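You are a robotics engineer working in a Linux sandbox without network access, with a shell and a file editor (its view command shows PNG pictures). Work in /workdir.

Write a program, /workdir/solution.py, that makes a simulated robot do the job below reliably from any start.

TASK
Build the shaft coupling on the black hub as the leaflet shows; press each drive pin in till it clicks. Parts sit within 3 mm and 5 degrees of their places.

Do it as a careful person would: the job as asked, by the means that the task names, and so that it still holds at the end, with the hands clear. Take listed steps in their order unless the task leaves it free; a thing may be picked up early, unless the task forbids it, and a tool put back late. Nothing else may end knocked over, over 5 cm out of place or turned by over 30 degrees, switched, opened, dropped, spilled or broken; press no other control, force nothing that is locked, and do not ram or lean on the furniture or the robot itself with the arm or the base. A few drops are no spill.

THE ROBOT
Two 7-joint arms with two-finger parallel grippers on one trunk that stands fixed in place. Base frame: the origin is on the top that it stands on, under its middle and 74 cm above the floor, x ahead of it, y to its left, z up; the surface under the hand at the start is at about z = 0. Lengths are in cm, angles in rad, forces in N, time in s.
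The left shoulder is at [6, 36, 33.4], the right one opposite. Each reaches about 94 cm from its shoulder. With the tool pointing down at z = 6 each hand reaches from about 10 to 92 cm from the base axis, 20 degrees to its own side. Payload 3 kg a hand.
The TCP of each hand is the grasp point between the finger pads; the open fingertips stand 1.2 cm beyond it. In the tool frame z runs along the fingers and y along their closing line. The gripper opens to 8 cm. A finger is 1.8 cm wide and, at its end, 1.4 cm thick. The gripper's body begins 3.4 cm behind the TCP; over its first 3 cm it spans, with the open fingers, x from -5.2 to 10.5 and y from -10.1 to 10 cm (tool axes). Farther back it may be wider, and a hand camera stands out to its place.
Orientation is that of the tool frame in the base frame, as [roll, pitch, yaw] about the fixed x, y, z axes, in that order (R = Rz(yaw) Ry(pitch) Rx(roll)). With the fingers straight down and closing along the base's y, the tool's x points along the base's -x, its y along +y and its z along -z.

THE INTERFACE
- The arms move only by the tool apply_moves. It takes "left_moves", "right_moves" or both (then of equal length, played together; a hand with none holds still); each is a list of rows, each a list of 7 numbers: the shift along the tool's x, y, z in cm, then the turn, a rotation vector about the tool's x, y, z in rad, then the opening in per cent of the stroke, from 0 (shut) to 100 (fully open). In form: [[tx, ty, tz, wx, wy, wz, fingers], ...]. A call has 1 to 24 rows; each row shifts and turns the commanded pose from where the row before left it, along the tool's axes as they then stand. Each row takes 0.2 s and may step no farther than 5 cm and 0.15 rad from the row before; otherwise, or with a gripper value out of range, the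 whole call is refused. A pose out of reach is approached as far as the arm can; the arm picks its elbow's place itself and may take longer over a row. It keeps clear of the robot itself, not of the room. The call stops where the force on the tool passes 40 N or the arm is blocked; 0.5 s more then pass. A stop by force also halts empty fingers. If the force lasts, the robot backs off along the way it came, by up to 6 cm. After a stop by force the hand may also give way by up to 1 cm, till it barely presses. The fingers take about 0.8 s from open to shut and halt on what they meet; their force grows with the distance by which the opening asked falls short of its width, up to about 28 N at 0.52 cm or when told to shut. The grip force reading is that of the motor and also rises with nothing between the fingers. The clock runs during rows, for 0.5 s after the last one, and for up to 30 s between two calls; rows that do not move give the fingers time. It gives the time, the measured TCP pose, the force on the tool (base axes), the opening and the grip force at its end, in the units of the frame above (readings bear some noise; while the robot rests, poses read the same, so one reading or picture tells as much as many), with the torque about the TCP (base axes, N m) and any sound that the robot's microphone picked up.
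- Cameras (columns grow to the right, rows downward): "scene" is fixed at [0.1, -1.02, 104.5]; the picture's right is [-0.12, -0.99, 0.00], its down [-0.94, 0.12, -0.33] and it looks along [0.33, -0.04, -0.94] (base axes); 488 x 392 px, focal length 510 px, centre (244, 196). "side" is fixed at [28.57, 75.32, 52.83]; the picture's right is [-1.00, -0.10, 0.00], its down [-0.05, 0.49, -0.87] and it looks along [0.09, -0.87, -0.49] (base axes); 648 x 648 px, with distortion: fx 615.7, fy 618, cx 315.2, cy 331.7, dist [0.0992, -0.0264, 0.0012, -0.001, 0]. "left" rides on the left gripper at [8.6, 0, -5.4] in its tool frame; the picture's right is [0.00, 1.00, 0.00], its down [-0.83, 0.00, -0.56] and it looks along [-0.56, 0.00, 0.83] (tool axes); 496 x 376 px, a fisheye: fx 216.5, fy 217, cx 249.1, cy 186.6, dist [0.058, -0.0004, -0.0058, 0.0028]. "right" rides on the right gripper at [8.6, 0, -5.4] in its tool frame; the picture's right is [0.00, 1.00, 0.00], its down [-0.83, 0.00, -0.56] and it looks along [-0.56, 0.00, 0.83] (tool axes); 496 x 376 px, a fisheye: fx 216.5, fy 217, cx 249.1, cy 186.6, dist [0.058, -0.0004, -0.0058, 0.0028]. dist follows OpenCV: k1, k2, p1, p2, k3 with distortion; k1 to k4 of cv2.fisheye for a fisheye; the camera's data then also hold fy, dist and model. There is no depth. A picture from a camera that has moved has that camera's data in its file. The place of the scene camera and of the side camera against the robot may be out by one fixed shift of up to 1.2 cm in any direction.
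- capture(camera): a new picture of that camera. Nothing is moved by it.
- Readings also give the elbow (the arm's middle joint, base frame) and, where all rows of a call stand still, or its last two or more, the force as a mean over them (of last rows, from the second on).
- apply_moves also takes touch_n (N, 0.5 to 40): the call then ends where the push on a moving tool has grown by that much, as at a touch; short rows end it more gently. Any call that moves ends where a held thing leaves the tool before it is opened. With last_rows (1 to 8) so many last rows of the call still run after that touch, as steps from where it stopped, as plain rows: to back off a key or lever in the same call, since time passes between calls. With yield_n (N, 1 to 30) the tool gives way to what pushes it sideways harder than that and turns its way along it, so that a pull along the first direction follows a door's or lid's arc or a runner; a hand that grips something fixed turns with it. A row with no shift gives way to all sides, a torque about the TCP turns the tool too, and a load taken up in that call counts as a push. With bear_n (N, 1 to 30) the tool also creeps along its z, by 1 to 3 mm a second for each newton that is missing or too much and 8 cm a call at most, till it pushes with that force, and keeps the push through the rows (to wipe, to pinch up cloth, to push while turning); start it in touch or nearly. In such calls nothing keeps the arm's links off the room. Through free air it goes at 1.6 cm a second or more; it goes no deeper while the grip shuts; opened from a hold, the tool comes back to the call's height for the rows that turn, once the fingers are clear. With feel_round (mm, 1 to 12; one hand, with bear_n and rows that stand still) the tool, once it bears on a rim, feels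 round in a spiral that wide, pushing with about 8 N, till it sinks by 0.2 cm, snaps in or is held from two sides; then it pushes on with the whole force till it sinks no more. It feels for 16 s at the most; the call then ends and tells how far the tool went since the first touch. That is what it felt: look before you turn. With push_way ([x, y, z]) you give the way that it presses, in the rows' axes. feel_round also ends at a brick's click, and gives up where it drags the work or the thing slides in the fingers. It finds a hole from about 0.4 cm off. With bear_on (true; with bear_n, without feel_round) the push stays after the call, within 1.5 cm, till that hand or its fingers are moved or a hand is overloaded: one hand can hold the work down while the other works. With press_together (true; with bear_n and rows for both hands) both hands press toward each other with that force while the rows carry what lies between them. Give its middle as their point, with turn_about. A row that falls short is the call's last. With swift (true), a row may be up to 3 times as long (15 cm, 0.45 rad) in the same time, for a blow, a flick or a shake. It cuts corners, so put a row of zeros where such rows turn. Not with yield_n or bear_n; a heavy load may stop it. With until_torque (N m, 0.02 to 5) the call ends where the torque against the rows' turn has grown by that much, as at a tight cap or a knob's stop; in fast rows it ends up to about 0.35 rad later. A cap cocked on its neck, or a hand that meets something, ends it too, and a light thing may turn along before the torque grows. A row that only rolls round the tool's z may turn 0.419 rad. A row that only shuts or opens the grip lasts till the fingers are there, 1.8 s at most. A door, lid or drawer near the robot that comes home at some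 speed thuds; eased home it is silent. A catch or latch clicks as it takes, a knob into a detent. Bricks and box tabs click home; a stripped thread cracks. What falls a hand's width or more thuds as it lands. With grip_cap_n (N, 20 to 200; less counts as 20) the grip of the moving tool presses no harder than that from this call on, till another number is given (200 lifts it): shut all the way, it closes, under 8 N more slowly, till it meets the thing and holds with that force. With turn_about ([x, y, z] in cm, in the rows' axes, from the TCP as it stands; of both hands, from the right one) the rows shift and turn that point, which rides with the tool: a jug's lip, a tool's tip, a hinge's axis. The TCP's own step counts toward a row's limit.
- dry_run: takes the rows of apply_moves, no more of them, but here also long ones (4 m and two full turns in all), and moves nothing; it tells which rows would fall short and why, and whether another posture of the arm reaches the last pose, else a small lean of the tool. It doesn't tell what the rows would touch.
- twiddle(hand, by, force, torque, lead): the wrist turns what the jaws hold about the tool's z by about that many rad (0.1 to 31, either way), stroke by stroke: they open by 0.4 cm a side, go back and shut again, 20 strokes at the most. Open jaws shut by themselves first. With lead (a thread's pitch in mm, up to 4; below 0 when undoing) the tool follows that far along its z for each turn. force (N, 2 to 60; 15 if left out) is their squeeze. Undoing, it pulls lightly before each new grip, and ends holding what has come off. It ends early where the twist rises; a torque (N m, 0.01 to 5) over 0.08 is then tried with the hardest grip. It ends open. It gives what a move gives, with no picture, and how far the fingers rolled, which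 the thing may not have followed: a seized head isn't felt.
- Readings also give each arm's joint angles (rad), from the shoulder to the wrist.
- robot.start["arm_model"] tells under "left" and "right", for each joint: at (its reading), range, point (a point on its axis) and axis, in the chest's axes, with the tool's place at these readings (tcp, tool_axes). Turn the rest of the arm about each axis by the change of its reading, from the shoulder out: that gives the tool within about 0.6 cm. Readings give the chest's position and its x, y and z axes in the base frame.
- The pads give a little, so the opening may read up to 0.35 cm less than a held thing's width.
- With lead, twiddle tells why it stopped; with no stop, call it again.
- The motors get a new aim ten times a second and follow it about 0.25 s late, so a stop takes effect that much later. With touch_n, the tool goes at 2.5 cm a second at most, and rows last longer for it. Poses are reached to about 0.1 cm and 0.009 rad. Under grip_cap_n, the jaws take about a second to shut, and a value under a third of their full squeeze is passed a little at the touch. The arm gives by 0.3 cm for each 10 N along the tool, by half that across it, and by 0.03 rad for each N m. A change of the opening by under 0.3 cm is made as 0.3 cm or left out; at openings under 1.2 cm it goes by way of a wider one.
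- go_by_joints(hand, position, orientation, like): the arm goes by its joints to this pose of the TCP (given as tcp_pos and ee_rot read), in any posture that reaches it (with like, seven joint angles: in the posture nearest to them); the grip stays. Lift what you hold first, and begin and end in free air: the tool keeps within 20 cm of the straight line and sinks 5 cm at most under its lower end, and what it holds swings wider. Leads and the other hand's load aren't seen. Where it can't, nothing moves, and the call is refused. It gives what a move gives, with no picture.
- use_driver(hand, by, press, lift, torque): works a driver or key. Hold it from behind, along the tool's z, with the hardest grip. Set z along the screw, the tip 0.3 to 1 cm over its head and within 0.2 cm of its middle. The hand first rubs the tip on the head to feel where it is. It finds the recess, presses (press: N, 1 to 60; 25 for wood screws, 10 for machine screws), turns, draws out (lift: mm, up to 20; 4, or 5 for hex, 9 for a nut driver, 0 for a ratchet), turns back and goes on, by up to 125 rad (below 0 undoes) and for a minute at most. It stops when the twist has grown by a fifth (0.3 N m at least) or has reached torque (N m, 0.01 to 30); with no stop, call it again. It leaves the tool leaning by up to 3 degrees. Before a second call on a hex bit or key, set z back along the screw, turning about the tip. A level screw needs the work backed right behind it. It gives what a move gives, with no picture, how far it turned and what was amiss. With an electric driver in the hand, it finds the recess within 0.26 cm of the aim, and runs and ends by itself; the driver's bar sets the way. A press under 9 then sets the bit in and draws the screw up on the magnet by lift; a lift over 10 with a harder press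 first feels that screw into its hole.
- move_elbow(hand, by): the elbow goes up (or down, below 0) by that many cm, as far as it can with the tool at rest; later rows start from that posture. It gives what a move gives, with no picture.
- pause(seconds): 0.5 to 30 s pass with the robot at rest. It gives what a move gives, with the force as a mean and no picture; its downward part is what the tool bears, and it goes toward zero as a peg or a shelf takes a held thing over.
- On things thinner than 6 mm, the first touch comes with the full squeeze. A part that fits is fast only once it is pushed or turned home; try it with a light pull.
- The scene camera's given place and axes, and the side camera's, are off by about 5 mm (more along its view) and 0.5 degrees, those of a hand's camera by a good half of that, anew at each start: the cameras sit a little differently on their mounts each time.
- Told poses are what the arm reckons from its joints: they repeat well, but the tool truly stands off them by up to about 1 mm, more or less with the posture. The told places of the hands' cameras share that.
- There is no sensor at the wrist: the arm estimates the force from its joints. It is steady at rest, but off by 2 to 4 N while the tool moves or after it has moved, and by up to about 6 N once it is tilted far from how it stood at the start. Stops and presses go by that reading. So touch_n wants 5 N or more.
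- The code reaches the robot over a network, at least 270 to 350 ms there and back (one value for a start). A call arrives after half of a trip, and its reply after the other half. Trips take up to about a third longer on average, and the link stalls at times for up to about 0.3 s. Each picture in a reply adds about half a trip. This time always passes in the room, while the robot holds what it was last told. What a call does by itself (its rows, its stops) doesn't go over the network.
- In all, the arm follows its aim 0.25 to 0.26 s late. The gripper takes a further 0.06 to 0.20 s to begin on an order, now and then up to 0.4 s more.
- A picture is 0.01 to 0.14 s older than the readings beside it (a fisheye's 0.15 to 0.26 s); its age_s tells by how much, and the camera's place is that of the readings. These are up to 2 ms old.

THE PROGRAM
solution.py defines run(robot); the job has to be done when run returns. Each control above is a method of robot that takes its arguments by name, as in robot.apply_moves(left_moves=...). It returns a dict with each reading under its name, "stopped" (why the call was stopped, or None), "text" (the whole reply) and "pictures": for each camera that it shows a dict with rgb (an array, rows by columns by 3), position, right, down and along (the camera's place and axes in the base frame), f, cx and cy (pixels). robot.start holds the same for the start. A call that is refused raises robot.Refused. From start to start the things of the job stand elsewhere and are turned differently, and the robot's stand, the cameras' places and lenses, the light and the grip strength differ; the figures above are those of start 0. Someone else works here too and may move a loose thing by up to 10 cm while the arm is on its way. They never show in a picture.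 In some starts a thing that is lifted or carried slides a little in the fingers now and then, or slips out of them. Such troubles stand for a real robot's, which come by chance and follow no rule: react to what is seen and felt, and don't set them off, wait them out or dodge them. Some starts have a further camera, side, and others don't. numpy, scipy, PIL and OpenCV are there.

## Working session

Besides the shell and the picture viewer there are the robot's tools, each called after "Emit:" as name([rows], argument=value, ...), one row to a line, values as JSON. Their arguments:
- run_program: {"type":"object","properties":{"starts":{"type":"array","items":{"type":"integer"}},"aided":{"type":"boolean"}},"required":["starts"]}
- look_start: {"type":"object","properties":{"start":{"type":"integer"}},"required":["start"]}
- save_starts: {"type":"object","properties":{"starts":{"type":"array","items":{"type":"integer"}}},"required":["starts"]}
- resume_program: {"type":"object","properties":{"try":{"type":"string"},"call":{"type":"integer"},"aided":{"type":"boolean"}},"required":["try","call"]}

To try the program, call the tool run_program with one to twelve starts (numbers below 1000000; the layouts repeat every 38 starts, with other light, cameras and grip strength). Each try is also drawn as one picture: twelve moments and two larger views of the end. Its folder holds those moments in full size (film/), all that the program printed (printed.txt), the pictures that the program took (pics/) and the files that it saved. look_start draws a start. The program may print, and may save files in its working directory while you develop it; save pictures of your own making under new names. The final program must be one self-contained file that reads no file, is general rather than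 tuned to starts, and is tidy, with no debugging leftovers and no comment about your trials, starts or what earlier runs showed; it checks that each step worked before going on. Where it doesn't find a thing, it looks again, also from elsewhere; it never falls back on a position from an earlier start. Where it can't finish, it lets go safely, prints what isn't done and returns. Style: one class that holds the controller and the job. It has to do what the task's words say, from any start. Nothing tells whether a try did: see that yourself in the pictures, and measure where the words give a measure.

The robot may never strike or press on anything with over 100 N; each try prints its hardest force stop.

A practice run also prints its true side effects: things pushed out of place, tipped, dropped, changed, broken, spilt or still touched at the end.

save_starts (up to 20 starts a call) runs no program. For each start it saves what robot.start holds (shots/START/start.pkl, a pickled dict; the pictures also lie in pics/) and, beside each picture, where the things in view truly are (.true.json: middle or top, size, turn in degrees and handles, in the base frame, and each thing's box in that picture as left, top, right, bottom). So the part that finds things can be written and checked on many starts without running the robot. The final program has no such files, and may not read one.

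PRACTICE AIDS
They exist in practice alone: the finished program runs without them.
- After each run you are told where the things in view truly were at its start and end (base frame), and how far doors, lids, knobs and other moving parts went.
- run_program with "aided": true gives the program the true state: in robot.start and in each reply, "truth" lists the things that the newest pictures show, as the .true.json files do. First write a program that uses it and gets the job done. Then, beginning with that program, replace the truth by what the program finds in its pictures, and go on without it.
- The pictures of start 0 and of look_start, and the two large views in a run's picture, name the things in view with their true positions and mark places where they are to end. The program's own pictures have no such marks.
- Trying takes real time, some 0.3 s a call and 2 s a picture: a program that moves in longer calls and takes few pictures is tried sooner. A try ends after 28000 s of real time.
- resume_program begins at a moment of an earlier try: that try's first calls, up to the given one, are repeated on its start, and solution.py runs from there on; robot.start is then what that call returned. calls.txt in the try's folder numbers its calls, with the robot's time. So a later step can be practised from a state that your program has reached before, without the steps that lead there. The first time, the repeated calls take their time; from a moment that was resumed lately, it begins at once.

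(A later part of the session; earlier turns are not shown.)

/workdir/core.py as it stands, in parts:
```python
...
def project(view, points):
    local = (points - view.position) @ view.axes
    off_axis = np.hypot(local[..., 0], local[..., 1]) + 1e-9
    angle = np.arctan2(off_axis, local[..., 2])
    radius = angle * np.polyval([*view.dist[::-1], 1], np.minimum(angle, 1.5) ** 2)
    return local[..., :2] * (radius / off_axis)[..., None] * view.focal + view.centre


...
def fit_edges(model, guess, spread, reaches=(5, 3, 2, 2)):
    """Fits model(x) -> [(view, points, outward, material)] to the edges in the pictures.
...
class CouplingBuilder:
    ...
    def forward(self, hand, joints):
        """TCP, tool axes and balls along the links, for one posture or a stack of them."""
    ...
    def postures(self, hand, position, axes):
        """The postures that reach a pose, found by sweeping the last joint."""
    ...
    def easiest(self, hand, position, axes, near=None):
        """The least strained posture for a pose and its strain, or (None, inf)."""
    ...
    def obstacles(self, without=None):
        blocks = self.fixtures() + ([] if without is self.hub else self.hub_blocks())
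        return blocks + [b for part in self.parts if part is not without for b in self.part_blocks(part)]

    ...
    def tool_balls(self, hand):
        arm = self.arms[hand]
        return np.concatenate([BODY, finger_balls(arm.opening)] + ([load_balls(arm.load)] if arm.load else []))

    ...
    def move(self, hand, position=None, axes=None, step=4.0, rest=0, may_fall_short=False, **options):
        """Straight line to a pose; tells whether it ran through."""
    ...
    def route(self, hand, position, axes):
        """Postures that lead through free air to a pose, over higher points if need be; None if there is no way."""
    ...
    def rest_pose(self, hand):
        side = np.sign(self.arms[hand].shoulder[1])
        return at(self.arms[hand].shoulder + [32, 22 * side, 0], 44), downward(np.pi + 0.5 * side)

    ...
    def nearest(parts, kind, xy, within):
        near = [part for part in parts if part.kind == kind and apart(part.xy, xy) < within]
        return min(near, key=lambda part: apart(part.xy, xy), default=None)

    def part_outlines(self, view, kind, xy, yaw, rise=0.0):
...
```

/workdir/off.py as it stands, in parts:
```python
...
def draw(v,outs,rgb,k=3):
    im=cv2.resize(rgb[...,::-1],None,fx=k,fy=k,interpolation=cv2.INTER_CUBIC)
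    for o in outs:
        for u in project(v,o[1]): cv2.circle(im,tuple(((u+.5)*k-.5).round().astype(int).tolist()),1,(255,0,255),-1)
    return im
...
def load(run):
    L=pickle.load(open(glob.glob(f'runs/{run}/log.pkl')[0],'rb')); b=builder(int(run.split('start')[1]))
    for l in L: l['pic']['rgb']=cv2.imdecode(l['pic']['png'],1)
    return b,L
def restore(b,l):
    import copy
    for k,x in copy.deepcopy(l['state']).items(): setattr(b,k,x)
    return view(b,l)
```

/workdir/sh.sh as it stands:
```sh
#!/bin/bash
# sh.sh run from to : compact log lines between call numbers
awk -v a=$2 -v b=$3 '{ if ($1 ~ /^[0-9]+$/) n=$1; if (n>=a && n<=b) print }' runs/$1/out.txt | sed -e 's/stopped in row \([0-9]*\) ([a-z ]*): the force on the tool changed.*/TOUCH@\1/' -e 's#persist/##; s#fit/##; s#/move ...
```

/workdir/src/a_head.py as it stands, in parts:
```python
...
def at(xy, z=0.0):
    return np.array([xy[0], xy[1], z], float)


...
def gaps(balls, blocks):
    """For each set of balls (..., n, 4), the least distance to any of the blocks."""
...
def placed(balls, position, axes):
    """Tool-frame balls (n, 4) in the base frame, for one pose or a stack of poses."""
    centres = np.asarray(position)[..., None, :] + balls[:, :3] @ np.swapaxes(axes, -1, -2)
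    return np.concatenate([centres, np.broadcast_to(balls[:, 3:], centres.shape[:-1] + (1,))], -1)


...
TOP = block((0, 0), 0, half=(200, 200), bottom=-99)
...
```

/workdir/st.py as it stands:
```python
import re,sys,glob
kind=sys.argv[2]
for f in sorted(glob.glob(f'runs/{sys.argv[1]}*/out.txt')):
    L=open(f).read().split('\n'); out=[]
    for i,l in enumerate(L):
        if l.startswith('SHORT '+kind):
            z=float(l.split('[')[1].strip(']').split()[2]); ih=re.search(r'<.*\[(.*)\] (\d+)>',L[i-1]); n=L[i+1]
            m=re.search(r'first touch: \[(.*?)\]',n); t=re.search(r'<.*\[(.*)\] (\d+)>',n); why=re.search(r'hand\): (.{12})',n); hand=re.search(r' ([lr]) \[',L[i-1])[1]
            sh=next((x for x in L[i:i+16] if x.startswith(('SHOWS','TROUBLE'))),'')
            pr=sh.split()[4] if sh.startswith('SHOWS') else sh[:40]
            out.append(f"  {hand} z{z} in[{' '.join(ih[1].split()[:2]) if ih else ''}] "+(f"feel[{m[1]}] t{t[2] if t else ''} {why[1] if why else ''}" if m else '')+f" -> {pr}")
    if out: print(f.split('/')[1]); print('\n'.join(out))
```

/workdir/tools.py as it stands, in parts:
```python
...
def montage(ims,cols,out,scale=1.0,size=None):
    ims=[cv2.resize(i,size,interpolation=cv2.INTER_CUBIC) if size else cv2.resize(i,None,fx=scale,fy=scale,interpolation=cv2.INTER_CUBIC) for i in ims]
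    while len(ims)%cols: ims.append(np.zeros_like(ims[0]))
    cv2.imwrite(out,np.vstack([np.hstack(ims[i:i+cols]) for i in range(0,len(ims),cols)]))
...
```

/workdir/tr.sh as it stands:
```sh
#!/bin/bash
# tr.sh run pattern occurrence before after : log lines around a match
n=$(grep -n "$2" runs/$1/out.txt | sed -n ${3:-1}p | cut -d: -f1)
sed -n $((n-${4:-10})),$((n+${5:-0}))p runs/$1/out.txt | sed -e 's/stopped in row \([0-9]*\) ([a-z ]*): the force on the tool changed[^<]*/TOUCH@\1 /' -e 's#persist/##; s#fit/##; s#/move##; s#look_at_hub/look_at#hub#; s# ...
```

```bash
cd /workdir; cat > t.py <<'E'
from off import *
b,L=load('020_start19'); l=L[-1]; v=restore(b,l)
qr=b.easiest('right',*b.rest_pose('right'))[0]
P=np.array([27.84,-37.3,9.13]); A=l['pose'][1]
Q=b.postures('left',P,A); b.reading['right_joint angles']=qr; b.reading['left_tcp_pos']=P
for q in Q[np.argsort(Q[:,2]**2+.5*Q[:,4]**2)][:10]:
    b.reading['left_joint angles']=q
    r=b.route('left',*b.rest_pose('left')); print(q,r and len(r))
    goal=b.easiest('left',*b.rest_pose('left'))[0]; path=np.linspace(q,goal,60); p,a,links=b.forward('left',path)
    print('    ',gaps(links[:,2:],b.arms['right'].resting)[:14].round(1),gaps(placed(b.tool_balls('left'),p,a),b.obstacles()+b.arms['right'].resting+[TOP])[:14].round(1))
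E
python3 t.py | sed 's/np.float64//g'
```

```text
[ 1.24   0.993  0.064  1.152 -0.063  0.998 -3.407] None
     [-0.7  1.5  3.6  5.6  7.7  9.8 11.8 13.9 15.9 17.9 19.8 21.6 23.3 25.1] [0.9 0.4 2.2 4.4 6.5 8.7 8.9 7.5 6.6 5.9 5.2 4.6 2.7 1.8]
[ 1.329  0.994 -0.073  1.152  0.074  0.999 -3.467] None
     [-1.2  1.   3.2  5.4  7.5  9.7 11.8 13.9 16.  17.8 19.7 21.5 23.4 25.2] [0.9 0.5 2.4 4.6 6.8 9.  8.6 7.2 6.3 5.6 4.9 3.9 2.1 1.3]
[ 1.151  1.004  0.202  1.149 -0.201  1.007 -3.346] None
     [-0.1  1.9  3.9  5.9  7.9  9.9 11.9 13.8 15.8 17.7 19.6 21.5 23.3 25. ] [0.9 0.4 2.1 4.2 6.3 8.4 9.2 7.8 6.9 6.1 5.5 5.  3.1 2.1]
[ 1.417  1.005 -0.212  1.149  0.212  1.008 -3.527] None
     [-1.7  0.6  2.8  5.1  7.3  9.6 11.8 13.9 15.8 17.7 19.6 21.5 23.4 25.3] [0.9 0.5 2.5 4.8 7.  9.  8.3 6.9 6.  5.2 4.5 3.2 1.5 0.6]
[ 1.063  1.026  0.344  1.143 -0.343  1.026 -3.286] None
     [ 0.4  2.3  4.2  6.2  8.1 10.  11.9 13.8 15.6 17.5 19.3 21.1 23.  24.7] [0.9 0.4 2.  4.  6.  8.1 9.6 8.1 7.2 6.4 5.8 5.2 3.6 2.4]
[ 0.975  1.063  0.493  1.134 -0.494  1.057 -3.226] None
     [ 0.9  2.7  4.5  6.4  8.2 10.  11.8 13.6 15.4 17.2 18.9 20.7 22.4 24.2] [0.9 0.4 1.8 3.7 5.6 7.6 9.4 8.5 7.5 6.7 6.1 5.5 4.3 2.7]
[ 0.888  1.116  0.655  1.122 -0.66   1.102 -3.166] None
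     [ 1.4  3.1  4.8  6.5  8.2  9.9 11.6 13.3 15.  16.7 18.4 20.  21.7 23.4] [0.9 0.3 1.6 3.3 5.2 7.1 9.  8.9 7.9 7.1 6.5 5.9 5.1 3.3]
[ 0.801  1.196  0.841  1.107 -0.853  1.17  -3.105] None
     [ 1.9  3.4  5.   6.5  8.   9.6 11.1 12.7 14.3 15.9 17.4 19.  20.6 22.2] [0.9 0.3 1.3 2.8 4.5 6.3 8.1 9.3 8.5 7.8 7.1 6.5 6.1 4.4]
[ 0.712  1.325  1.087  1.088 -1.11   1.28  -3.045] None
     [ 2.4  3.7  4.9  6.2  7.5  8.8 10.2 11.5 12.9 14.3 15.7 17.2 18.6 20.1] [0.9 0.2 0.8 2.1 3.5 5.  6.5 8.1 9.3 9.  8.4 7.8 7.3 6.8]
[-2.429 -1.325 -2.055  1.088 -1.11   1.28  -3.045] None
     [  2.4  -1.1  -4.5  -7.9 -11.1 -12.2 -10.5  -8.8  -9.9  -9.7  -6.6  -3.2  -0.1   0.8] [  0.9  -1.3  -5.1  -8.9 -12.6 -15.3 -14.2 -11.4 -11.2  -6.9  -2.7  -1.    0.9   4. ]
```

```bash
cd /workdir; grep -h "SHOWS pin\|PRESS pin" runs/020_start5/out.txt | cut -c1-100; ./tr.sh 020_start5 "TROUBLE the pin" 1 22 0 200;  ./tr.sh 020_start5 "TROUBLE the pin" 2 16 22 200
```

```text
PRESS pin True -0.04
SHOWS pin 0 True -0.04 []
PRESS pin False 0.37
SHOWS pin 1 False 0.37 []
PRESS pin False -1.16
SHOWS pin 1 False -1.16 []
PRESS pin False 0.32
SHOWS pin 1 False 0.32 []
PRESS pin False -1.16
SHOWS pin 1 False -1.16 []
PRESS pin False 0.3
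SHOWS pin 1 False 0.3 []
PRESS pin False -1.1
SHOWS pin 1 False -1.1 []
PRESS pin False 0.32
SHOWS pin 1 False 0.32 []
PRESS pin False -1.18
SHOWS pin 1 False -1.18 []
SHOWS pin 1 True 0.0 []
SHOWS pin 2 True 0.0 []
SHOWS pin 3 True 0.0 []
SHOWS pin 4 True 0.0 []
SHOWS pin 5 True 0.0 [([0.01, -0.08, 4.6], 1)]
132 338.9 fetch/seat/hub/go r [26.97,17.5,13.04] F [-0.4,1.8,1.2] w 1.3 30.0 [ 1.2  0.4 -0.   2.1  0.   0.6 -0.4] 
     m hub 1 [27.01 12.12] 0.533 rise -0.06 fit 0.81 ('err',[0.01,0.12])
134 340.6 fetch/seat/go r [26.99,16.78,12.69] F [-0.7,1.5,1.4] w 1.3 29.8 [ 1.2  0.4 -0.   2.2  0.   0.6 -0.4] 
135 343.2 fetch/seat/thread/lower r [27.01,16.8,8.56] F [0.5,1.4,1.2] w 1.3 30.3 
136 346.1 fetch/seat/thread/lower r [26.97,16.72,7.86] F [-0.4,1.3,2.5] w 1.3 29.6 TOUCH@11 
SHORT pin False [ 0.01 -0.06  1.21]
137 349.4 fetch/seat/thread r [26.97,16.83,6.97] F [0.0,-0.6,2.2] w 1.3 30.0 : [0.0,0.01,-0.5] SANK 
138 352.2 fetch/seat/thread r [26.99,16.99,6.61] F [-3.3,-3.3,19.2] w 1.3 29.9 
139 354.6 fetch/seat/release/f r [26.97,16.96,6.61] F [0.0,1.7,1.7] w 2.01 0.1 
140 355.8 fetch/seat/check_seat/press/withdraw r [26.98,16.75,10.61] F [-0.4,1.2,0.0] w 2.01 0.0 
141 357.2 fetch/seat/check_seat/press/f r [26.98,16.77,10.59] F [-0.4,1.2,0.0] w 0.0 22.5 
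142 358.9 fetch/seat/check_seat/press/lower r [26.97,16.79,8.87] F [-0.4,0.8,1.6] w 0.0 23.5 
143 362.7 fetch/seat/check_seat/press/lower r [27.01,16.85,8.42] F [-0.4,2.0,0.3] w 0.0 22.8 TOUCH@14 
PRESS pin False 0.37
144 363.7 fetch/seat/check_seat/press/withdraw r [26.99,16.69,10.51] F [-1.2,2.1,-0.8] w 0.0 23.2 
SHOWS pin 1 False 0.37 []
145 365.1 fetch/seat/check_seat/f r [27.0,16.8,10.5] F [-0.5,1.7,-0.7] w 2.59 0.2 
146 367.3 fetch/seat/check_seat/lower r [26.92,16.76,7.42] F [0.6,1.4,1.6] w 2.59 0.0 
147 368.7 fetch/seat/check_seat/lower r [26.93,16.76,6.9] F [0.6,1.1,1.9] w 2.59 0.0 
148 370.1 fetch/seat/check_seat/close_on/f r [26.93,16.76,6.92] F [0.6,0.7,1.7] w 1.3 29.6 
149 371.6 fetch/seat/check_seat/withdraw r [26.87,16.65,12.67] F [0.1,2.6,-0.7] w 1.3 29.6 
TROUBLE the pin does not go home
SHORT pin False [-0.02 -0.02  1.27]
188 455.6 fetch/seat/thread r [26.97,16.82,6.99] F [-1.4,0.3,2.0] w 1.3 30.1 : [-0.01,0.04,-0.86] SANK 
189 458.4 fetch/seat/thread r [27.0,17.0,6.65] F [-3.0,-4.0,18.8] w 1.3 29.8 
190 460.9 fetch/seat/release/f r [26.98,16.95,6.66] F [-0.5,1.4,2.0] w 1.98 0.0 
191 462.3 fetch/seat/check_seat/press/withdraw r [26.98,16.83,10.62] F [-1.2,2.5,-1.7] w 1.98 0.0 
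192 463.5 fetch/seat/check_seat/press/f r [26.96,16.84,10.61] F [-1.4,2.1,-1.7] w 0.0 23.2 
193 465.1 fetch/seat/check_seat/press/lower r [27.01,16.77,8.95] F [0.8,0.3,1.8] w 0.0 23.4 
194 469.0 fetch/seat/check_seat/press/lower r [26.99,16.82,8.37] F [0.5,0.4,1.8] w 0.0 23.8 TOUCH@14 
PRESS pin False 0.32
195 470.0 fetch/seat/check_seat/press/withdraw r [26.97,16.73,10.54] F [0.2,0.0,-0.1] w 0.0 23.4 
SHOWS pin 1 False 0.32 []
196 471.4 fetch/seat/check_seat/f r [26.99,16.74,10.54] F [0.0,0.0,-0.2] w 2.59 0.1 
197 473.6 fetch/seat/check_seat/lower r [26.99,16.77,7.4] F [0.1,1.0,0.7] w 2.59 0.2 
198 475.0 fetch/seat/check_seat/lower r [26.99,16.73,6.84] F [-0.5,0.8,1.3] w 2.59 0.0 
199 476.6 fetch/seat/check_seat/close_on/f r [27.0,16.73,6.86] F [0.0,0.8,1.6] w 1.3 30.1 
200 478.1 fetch/seat/check_seat/withdraw r [26.98,16.68,12.62] F [-0.9,1.4,-1.3] w 1.27 29.9 
TROUBLE the pin does not go home
201 479.4 clear_hands/put_down/look_at/go r [27.02,16.7,18.65] F [0.9,1.2,-1.3] w 1.27 30.3 [ 1.2  0.2 -0.   2.1  0.   0.7 -0.4] 
202 482.2 clear_hands/put_down/look_at/go r [37.66,-10.42,8.06] F [-0.3,1.8,-1.5] w 1.27 29.7 [0.3 0.3 0.2 2.5 0.6 0.8 0.5] 
204 484.7 clear_hands/put_down/go r [35.62,-9.18,6.08] F [0.6,-1.4,-1.1] w 1.27 29.6 [0.3 0.5 0.1 2.3 0.8 1.2 0.3] 
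205 487.5 clear_hands/put_down/lower r [32.04,-7.17,3.48] F [0.7,-0.2,0.4] w 1.27 30.3 
206 489.7 clear_hands/put_down/lower r [31.17,-6.72,2.8] F [1.4,-1.6,0.1] w 1.27 29.7 
207 491.3 clear_hands/put_down/release/f r [31.19,-6.73,2.8] F [1.5,-1.4,0.7] w 2.38 0.0 
208 493.4 clear_hands/put_down/withdraw r [41.68,-12.77,10.54] F [-1.1,0.7,-1.1] w 2.38 0.1 
209 494.7 check_again/hub/go r [44.2,-14.17,15.82] F [-1.0,1.2,-1.2] w 2.38 0.0 [0.2 0.4 0.1 2.1 0.6 1.5 0.4] 
210 497.4 check_again/hub/go r [26.89,16.82,15.93] F [0.7,-0.3,-0.1] w 2.38 0.1 [ 1.2  0.3 -0.   2.2  0.   0.7 -0.4] 
     m hub 1 [27.01 12.12] 0.531 rise -0.05 fit 0.88 ('err',[0.01,0.12])
212 499.2 check_again/go r [26.98,16.8,13.67] F [-0.6,1.5,1.1] w 2.38 0.0 [ 1.2  0.3 -0.   2.2  0.   0.6 -0.4] 
213 500.6 check_again/check_seat/press/f r [26.98,16.78,13.61] F [-0.5,2.1,1.5] w 0.0 23.0 
214 503.5 check_again/check_seat/press/lower r [26.95,16.79,8.86] F [-0.6,0.7,1.7] w 0.0 23.4 
215 507.1 check_again/check_seat/press/lower r [27.01,16.74,6.89] F [-1.2,1.7,1.2] w 0.0 23.2 
PRESS pin False -1.16
216 508.4 check_again/check_seat/press/withdraw r [26.95,16.78,10.55] F [-0.8,0.6,-0.5] w 0.0 23.2 
SHOWS pin 1 False -1.16 []
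217 512.5 fetch/pick/look_at/park/go r [37.93,-58.03,44.03] F [-0.1,2.6,0.2] w 0.0 23.9 [-0.6 -0.5 -0.   2.3 -0.   1.4 -0.1] 
218 516.2 fetch/pick/look_at/go l [34.71,-8.72,9.43] F [0.9,0.8,-1.5] w 2.86 0.0 [ 1.   0.4 -0.   2.3  0.   0.5  0.5] 
```

```bash
cd /workdir; for k in 1 2 3; do ./tr.sh 020_start27 "TROUBLE the right hand" $k 10 0 200 | grep -v PAUSE; done; ./tr.sh 020_start27 "TROUBLE the spacer" 1 24 0 200; ./tr.sh 020_start27 "TROUBLE the left" 1 4 0 300;  ./tr.sh 020_start27 "TROUBLE the left" 2 4 0 300; ./tr.sh 020_start8 "TROUBLE" 1 5 0 300
```

```text
     m pin 1 [34.93 25.62] 4.443 rise 0.0 fit 0.57 
     m pin 2 [34.98 25.44] 4.452 rise 0.14 fit 0.65 
44 119.5 make_room/set_aside/pick/grip/lower r [35.78,25.43,1.89] F [-0.5,0.5,0.8] w 6.0 0.0 
45 120.8 make_room/set_aside/pick/grip/lower r [35.76,25.44,1.43] F [-1.9,0.7,0.1] w 6.0 0.1 
46 122.4 make_room/set_aside/pick/grip/close_on/f r [36.19,25.39,1.54] F [4.8,-1.2,1.0] w 3.12 28.9 
50 129.2 make_room/set_aside/pick/grip/close_on/release/f r [36.21,25.42,1.54] F [-1.3,-0.2,-0.6] w 5.51 0.0 
TROUBLE the right hand has not got hold of the pin
     m pin 1 [35.11 24.85] 4.319 rise 0.0 fit 0.58 
     m pin 2 [35.23 24.77] 4.323 rise 0.19 fit 0.59 
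56 147.0 make_room/set_aside/pick/grip/lower r [36.01,24.68,1.93] F [0.7,-1.1,0.9] w 6.0 0.0 
57 148.3 make_room/set_aside/pick/grip/lower r [36.0,24.66,1.42] F [-0.6,-0.8,0.4] w 6.0 0.1 
58 150.0 make_room/set_aside/pick/grip/close_on/f r [36.48,24.65,1.56] F [8.2,1.8,1.3] w 3.12 29.2 
62 156.7 make_room/set_aside/pick/grip/close_on/release/f r [36.51,24.56,1.54] F [-0.4,-0.4,1.0] w 5.51 0.0 
TROUBLE the right hand has not got hold of the pin
     m pin 1 [35.26 24.01] 4.178 rise 0.0 fit 0.63 
     m pin 2 [35.42 24.03] 4.18 rise 0.15 fit 0.66 
68 173.9 make_room/set_aside/pick/grip/lower r [36.2,23.87,1.96] F [1.1,-1.0,1.2] w 6.0 0.1 
69 175.2 make_room/set_aside/pick/grip/lower r [36.18,23.9,1.44] F [0.1,-1.4,1.4] w 6.0 0.0 
70 176.9 make_room/set_aside/pick/grip/close_on/f r [36.76,23.85,1.61] F [9.2,1.1,3.1] w 3.08 29.0 
74 183.8 make_room/set_aside/pick/grip/close_on/release/f r [36.77,23.83,1.61] F [-0.7,-0.6,1.9] w 5.47 0.0 
TROUBLE the right hand has not got hold of the pin
81 203.9 fetch/pick/grip/lower r [39.63,-3.47,1.45] F [-1.7,-0.3,1.1] w 6.08 0.1 
82 206.0 fetch/pick/grip/close_on/f r [39.62,-3.47,1.46] F [-1.7,-0.4,1.1] w 4.48 29.0 
83 207.6 fetch/pick/withdraw r [39.64,-3.53,10.57] F [-0.6,0.1,0.2] w 4.48 29.0 <spacer [-0.17  0.02  0.97] 0>
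84 210.9 fetch/seat/hub/go r [26.3,12.01,13.07] F [-0.2,0.7,1.4] w 4.48 28.7 [ 1.1  0.3  0.1  2.3 -0.1  0.6 -0.3] <spacer [-0.09  0.    0.97] 0>
     m hub 1 [26.1   6.68] 0.481 rise 0.01 fit 0.94 ('err',[-0.1,0.08])
86 213.0 fetch/seat/go r [26.11,6.7,9.85] F [2.4,-0.4,0.1] w 4.48 29.2 [ 1.1  0.2  0.   2.5 -0.   0.4 -0.4] <spacer [-0.1   0.01  1.05] 0>
87 214.9 fetch/seat/thread/lower r [26.12,6.74,7.35] F [0.1,-0.1,0.0] w 4.48 28.7 <spacer [-0.16  0.03  1.05] 0>
88 217.2 fetch/seat/thread/lower r [26.12,6.76,6.85] F [0.8,-0.9,1.8] w 4.48 29.1 TOUCH@7 <spacer [-0.14  0.03  1.05] 1>
SHORT spacer False [0.01 0.04 1.59]
89 220.4 fetch/seat/thread r [26.25,6.65,6.2] F [1.2,1.0,0.0] w 4.48 28.3 : [0.1,-0.16,-0.57] SANK <spacer [-0.05  0.06  1.  ] 19>
90 226.3 fetch/seat/thread r [26.26,6.64,6.18] F [0.1,0.8,1.2] w 4.48 28.5 : [0.01,-0.02,-0.02] SANK <spacer [-0.06  0.06  0.98] 19>
91 228.0 fetch/seat/release/f r [26.26,6.64,6.19] F [0.7,0.1,0.3] w 5.17 0.0 
92 229.2 fetch/seat/check_seat/press/withdraw r [26.22,6.64,10.43] F [-0.8,-0.4,0.7] w 5.17 0.0 
93 230.5 fetch/seat/check_seat/press/f r [26.2,6.64,10.47] F [-0.7,0.2,1.5] w 2.89 0.0 
94 233.1 fetch/seat/check_seat/press/lower r [26.29,6.7,7.22] F [-1.2,1.1,0.9] w 2.89 0.1 TOUCH@8 
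PRESS spacer False 1.32
95 234.4 fetch/seat/check_seat/press/withdraw r [26.3,6.64,10.56] F [-0.2,0.7,-0.6] w 2.89 0.1 
SHOWS spacer 6 False 1.32 [([0.1,0.02,5.2],17)]
96 235.8 fetch/seat/check_seat/f r [26.3,6.65,10.54] F [-0.3,0.7,-0.5] w 5.78 0.1 
97 238.3 fetch/seat/check_seat/lower r [26.21,6.65,6.93] F [0.1,0.5,0.5] w 5.78 0.1 
98 239.7 fetch/seat/check_seat/lower r [26.24,6.64,6.42] F [-0.5,-0.4,2.0] w 5.78 0.1 
99 241.7 fetch/seat/check_seat/close_on/f r [26.23,6.64,6.45] F [-0.8,-0.6,2.5] w 4.45 28.6 
100 242.9 fetch/seat/check_seat/withdraw r [26.21,6.63,9.74] F [-0.7,2.5,-0.3] w 4.45 29.1 <spacer [-0.07  0.01  1.24] 17>
TROUBLE the spacer does not go home
572 1275.5 fetch/pick/look_at/go/follow l [9.62,-8.3,16.6] F [1.2,-0.4,-1.2] w 1.9 0.0 
   REFUSED fetch/pick/look_at/go left [ 9.6 -8.2 10.6] [ 1.58  0.15 -0.09  2.59  0.03  0.4  -2.98] it found no way there; nothing moved
   REFUSED fetch/pick/look_at/go/follow left [ 8.9 -8.6 14.1] [ 1.08  0.06  0.42  2.58  0.03  0.49 -2.98] it found no way there; nothing moved
573 1277.3 fetch/pick/look_at/go/follow l [9.66,-8.28,16.6] F [1.1,-0.4,-1.1] w 1.9 0.0 left hand out of reach,approached as far as the arm can: row 1 (row 1: the arm would meet the robot's body; short by 1.3 cm and 0.017 rad) 
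TROUBLE the left arm falls short of its goal
573 1277.3 fetch/pick/look_at/go/follow l [9.66,-8.28,16.6] F [1.1,-0.4,-1.1] w 1.9 0.0 left hand out of reach,approached as far as the arm can: row 1 (row 1: the arm would meet the robot's body; short by 1.3 cm and 0.017 rad) 
TROUBLE the left arm falls short of its goal
   REFUSED fetch/pick/look_at/go left [ 8.4 -8.8 10.6] [ 1.57  0.16 -0.04  2.57  0.02  0.41 -2.68] it found no way there; nothing moved
574 1278.8 fetch/pick/look_at/go l [9.66,-8.28,16.6] F [1.2,-0.3,-1.1] w 1.9 0.0 left hand out of reach,approached as far as the arm can: row 1 (row 1: the arm would meet the robot's body; short by 2.0 cm and 0.087 rad) 
TROUBLE the left arm falls short of its goal
   REFUSED fetch/set_aside/pick/go/follow/follow right [25.  34.5  6.8] [ 0.99  1.    0.41  1.29 -0.25  1.   -0.24] it found no way there; nothing moved
   REFUSED fetch/set_aside/pick/go/follow/follow/follow right [25.6 34.7  7.3] [ 0.94  1.02  0.49  1.27 -0.36  1.02  0.15] it found no way there; nothing moved
311 771.4 fetch/set_aside/pick/go/follow/follow/follow r [25.57,34.76,7.31] F [1.3,-0.4,0.2] w 1.88 0.0 
   REFUSED fetch/set_aside/pick/go/follow/follow/follow right [25.  34.5  6.8] [ 0.99  1.    0.41  1.29 -0.25  1.   -0.24] it found no way there; nothing moved
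312 772.8 fetch/set_aside/pick/go/follow/follow/follow r [25.52,34.69,7.21] F [-0.1,-0.4,-0.2] w 1.88 0.1 right hand out of reach,approached as far as the arm can: row 1 (row 1: the arm would meet the robot's body; short by 0.2 cm and 0.07 rad) 
TROUBLE the right arm falls short of its goal
```

```bash
cd /workdir; ./tr.sh 020_start26 "TROUBLE the pin does" 1 22 8 200 | grep -v PAUSE; ./tr.sh 020_start14 "TROUBLE" 1 11 0 200 | grep -v PAUSE; python3 st.py 020 buffer | cut -c1-120 | awk '/start/{print;next} /t[1-9][0-9]|TROU|-> [1-9]|-> 0.[1-9]/{print;next} {n++} END{print n" plain"}'; grep -h -A2 "SHORT buffer" runs/020*/out.txt | grep -c "seat/thread/move.*first touch"; grep -h "SHORT buffer" runs/020*/out.txt | awk '{print ($NF+0>0.25)?"stopped":"straight"}' | sort | uniq -c
```

```text
66 157.2 fetch/pick/grip/lower l [28.3,2.6,1.38] F [0.6,0.1,1.1] w 2.92 0.0 
67 158.8 fetch/pick/grip/close_on/f l [28.29,2.61,1.39] F [0.6,0.1,1.3] w 1.29 26.3 
68 160.5 fetch/pick/withdraw l [28.3,2.65,10.57] F [-0.3,-0.7,0.2] w 1.29 25.7 
69 163.0 fetch/hand_over/go l [42.0,-15.06,17.97] F [-1.6,-1.0,0.4] w 1.27 26.6 [ 0.8  0.3  0.2  2.1  0.3  0.4 -0.8] 
70 167.5 fetch/hand_over/go r [42.92,-24.11,20.61] F [2.4,1.2,-1.9] w 8.0 0.1 [-1.3  0.1  1.2  2.6  1.2  1.3 -2.6] 
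71 171.5 fetch/hand_over r [42.26,-17.55,18.2] F [3.2,2.5,-1.1] w 2.89 0.0 
72 173.2 fetch/hand_over/close_on/f r [42.24,-17.59,18.2] F [1.7,1.8,-0.3] w 0.9 26.3 
73 174.8 fetch/hand_over/release/f l [42.02,-15.02,17.96] F [-1.0,0.0,0.2] w 2.89 0.1 
74 176.5 fetch/hand_over l [41.69,-11.98,26.42] F [0.4,-0.2,-0.1] w 2.89 0.1 
75 179.9 fetch/seat/hub/park/go l [37.97,57.99,43.99] F [0.5,0.2,-0.1] w 2.89 0.0 [-0.6 -0.5 -0.   2.3 -0.   1.4 -0.1] 
   REFUSED fetch/seat/hub/go right [ 40.7 -10.2  19. ] [ 0.31 -0.11  0.33  2.61  0.06  0.64  0.57] it found no way there; nothing moved
76 183.5 fetch/seat/hub/go/follow r [38.07,-17.14,12.92] F [2.3,1.3,2.5] w 0.91 26.3 [-0.5  0.1  0.8  2.6  0.7  0.9 -1. ] 
77 186.8 fetch/seat/hub/go/follow r [40.74,-10.24,19.05] F [1.4,0.1,-0.1] w 0.91 26.2 [ 0.2 -0.1  0.4  2.6  0.1  0.6  0.6] 
78 188.1 fetch/seat/hub/go r [40.71,-10.24,12.99] F [1.4,-0.3,0.0] w 0.91 26.0 [ 0.4  0.1  0.2  2.6 -0.   0.5  0.6] 
     m hub 1 [ 35.48 -10.35] 0.028 rise 0.0 fit 0.86 ('err',[-0.02,-0.15])
80 190.0 fetch/seat/go r [40.15,-10.27,12.64] F [0.8,-0.2,0.1] w 0.91 25.9 [ 0.4  0.1  0.2  2.6 -0.   0.4  0.6] 
81 192.6 fetch/seat/thread/lower r [40.12,-10.25,8.58] F [1.3,0.0,0.3] w 0.91 26.0 
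82 195.3 fetch/seat/thread/lower r [40.16,-10.24,8.01] F [0.3,0.0,0.6] w 0.91 26.2 TOUCH@9 
SHORT pin False [ 0.02 -0.02  1.36]
83 212.6 fetch/seat/thread r [40.24,-10.3,7.97] F [0.9,3.4,5.6] w 0.94 26.1 : [0.09,-0.07,-0.04] 
84 229.6 fetch/seat/thread r [40.26,-10.27,7.93] F [1.5,5.9,9.0] w 0.94 25.4 : [0.02,0.03,-0.04] 
TROUBLE the pin does not find its way in
85 230.9 clear_hands/withdraw r [40.17,-10.47,10.23] F [1.0,-0.3,-0.9] w 0.94 26.1 
86 232.8 clear_hands/put_down/look_at/go r [40.2,-10.47,16.2] F [1.8,-1.1,-0.6] w 0.94 26.3 [ 0.9 -0.  -0.2  2.6 -0.   0.6  0.6] 
87 235.6 clear_hands/put_down/look_at/go r [26.41,14.37,7.98] F [1.7,0.3,0.8] w 0.94 26.4 [0.8 0.4 0.4 2.3 1.3 0.4 0.9] 
89 239.3 clear_hands/put_down/go r [28.52,10.87,21.35] F [1.0,1.4,1.3] w 0.0 20.7 [0.  0.1 1.  2.4 0.9 0.6 1.3] heard: thud stopped (right hand): the held thing left the tool; the commanded pose is no
320 764.0 fetch/pick/go r [19.55,21.88,6.88] F [-2.7,-1.7,0.9] w 1.98 0.0 [ 1.3  0.6  0.   2.  -0.   0.5 -0.7] 
     m collar 1 [19.62 21.79] 0.0 rise 0.0 fit 0.6 ('err',[0.02,0.09])
     m collar 2 [19.59 21.83] 0.0 rise -0.01 fit 0.66 ('err',[-0.01,0.13])
322 767.8 fetch/pick/grip/lower r [19.57,21.84,1.91] F [-3.4,-2.3,1.1] w 3.88 0.1 
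323 769.1 fetch/pick/grip/lower r [19.55,21.82,1.44] F [-3.1,-2.1,1.5] w 3.88 0.1 
324 770.7 fetch/pick/grip/close_on/f r [19.55,21.82,1.45] F [-3.1,-2.1,1.5] w 0.0 17.8 
328 777.1 fetch/pick/grip/close_on/release/f r [19.55,21.82,1.45] F [-3.0,-2.1,1.6] w 3.38 0.1 
TROUBLE the right hand has not got hold of the collar
020_start1
  r z2.18 in[0.22 -0.] feel[0.01, -0.04, -0.81] t18 it sank and  -> 1.59
  r z2.23 in[0.18 0.02] feel[-0.17, -0.19, -0.53] t21 it sank and  -> 1.76
  r z2.19 in[0.26 -0.] feel[0.11, -0.03, -1.09] t10 it sank and  -> 0.06
020_start10
020_start13
  r z2.07 in[0.03 0.03] feel[-0.04, 0.0, -0.9] t11 it sank and  -> 0.05
020_start14
020_start19
  l z2.17 in[-0.08 0.05] feel[0.07, 0.08, -1.05] t10 it sank and  -> 0.05
020_start2
  l z1.96 in[-0.14 0.01] feel[0.02, 0.06, -0.88] t10 it sank and  -> 0.05
020_start26
020_start27
020_start5
020_start6
  l z2.07 in[0.17 -0.02] feel[0.06, 0.07, -0.87] t12 it sank and  -> 0.02
020_start8
  r z2.03 in[0.05 0.02] feel[0.09, -0.08, -0.97] t12 it sank and  -> 0.03
58 plain
81
     60 stopped
      6 straight
```

```bash
cd /workdir; ./sh.sh 020_start26 60 66 160; cat > t.py <<'E'
from off import *
b,L=load('020_start26')
ims=[]
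for l in L:
    if 60<=l['n']<=66:
        v=restore(b,l); p=b.nearest(b.parts,'pin',(28.3,2.6),3)
        for yaw in (p.yaw,p.yaw+np.pi):
            x,fit=fit_edges(lambda x:b.part_outlines(v,'pin',x[:2],*x[2:]),[*p.xy,yaw,0],[.5,.5,.2,.001],(4,2.5,2)); print(l['n'],x,fit)
            im=draw(v,b.part_outlines(v,'pin',x[:2],*x[2:]),l['pic']['rgb'],4); c=(project(v,at(p.xy,.7))*4).astype(int); ims.append(im[max(c[1]-200,0):c[1]+200,c[0]-200:c[0]+200])
montage(ims,4,'v/a.png',size=(400,400))
E
python3 t.py
```

```text
60 148.2 fetch/seat/check_seat/press/withdraw l [35.49,-10.1,10.48] F [0.4,0.4,-0.2] w 2.92 0.0 
SHOWS spacer 6 False 0.05 [([0.18,0.14,4.3],0)]
61 149.8 fetch/pick/look_at/go l [32.7,-1.58,9.5] F [0.7,0.4,0.4] w 2.92 0.2 [ 0.9  0.2  0.1  2.5 -0.   0.4  0.2] 
62 fetch/pick/look_at/look left PIC
63 152.1 fetch/pick/go l [28.62,2.61,6.84] F [-0.2,0.1,-0.2] w 2.92 0.0 [ 1.   0.2 -0.   2.7  0.   0.2  0.2] 
64 fetch/pick/look left PIC
     m pin 1 [28.77  2.2 ] 5.621 rise 0.0 fit 0.68 
     m pin 2 [28.63  2.35] 2.375 rise -0.01 fit 0.5 
65 155.9 fetch/pick/grip/lower l [28.31,2.6,1.91] F [0.3,0.5,0.5] w 2.92 0.2 
66 157.2 fetch/pick/grip/lower l [28.3,2.6,1.38] F [0.6,0.1,1.1] w 2.92 0.0 
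62 [28.632  2.342  2.372  0.   ] 0.46777524087644673
62 [28.681  2.253  5.618  0.   ] 0.5238328083950047
64 [28.605  2.361  2.377  0.   ] 0.5303570625205112
64 [28.773  2.2    5.621  0.   ] 0.6798687871673481
```

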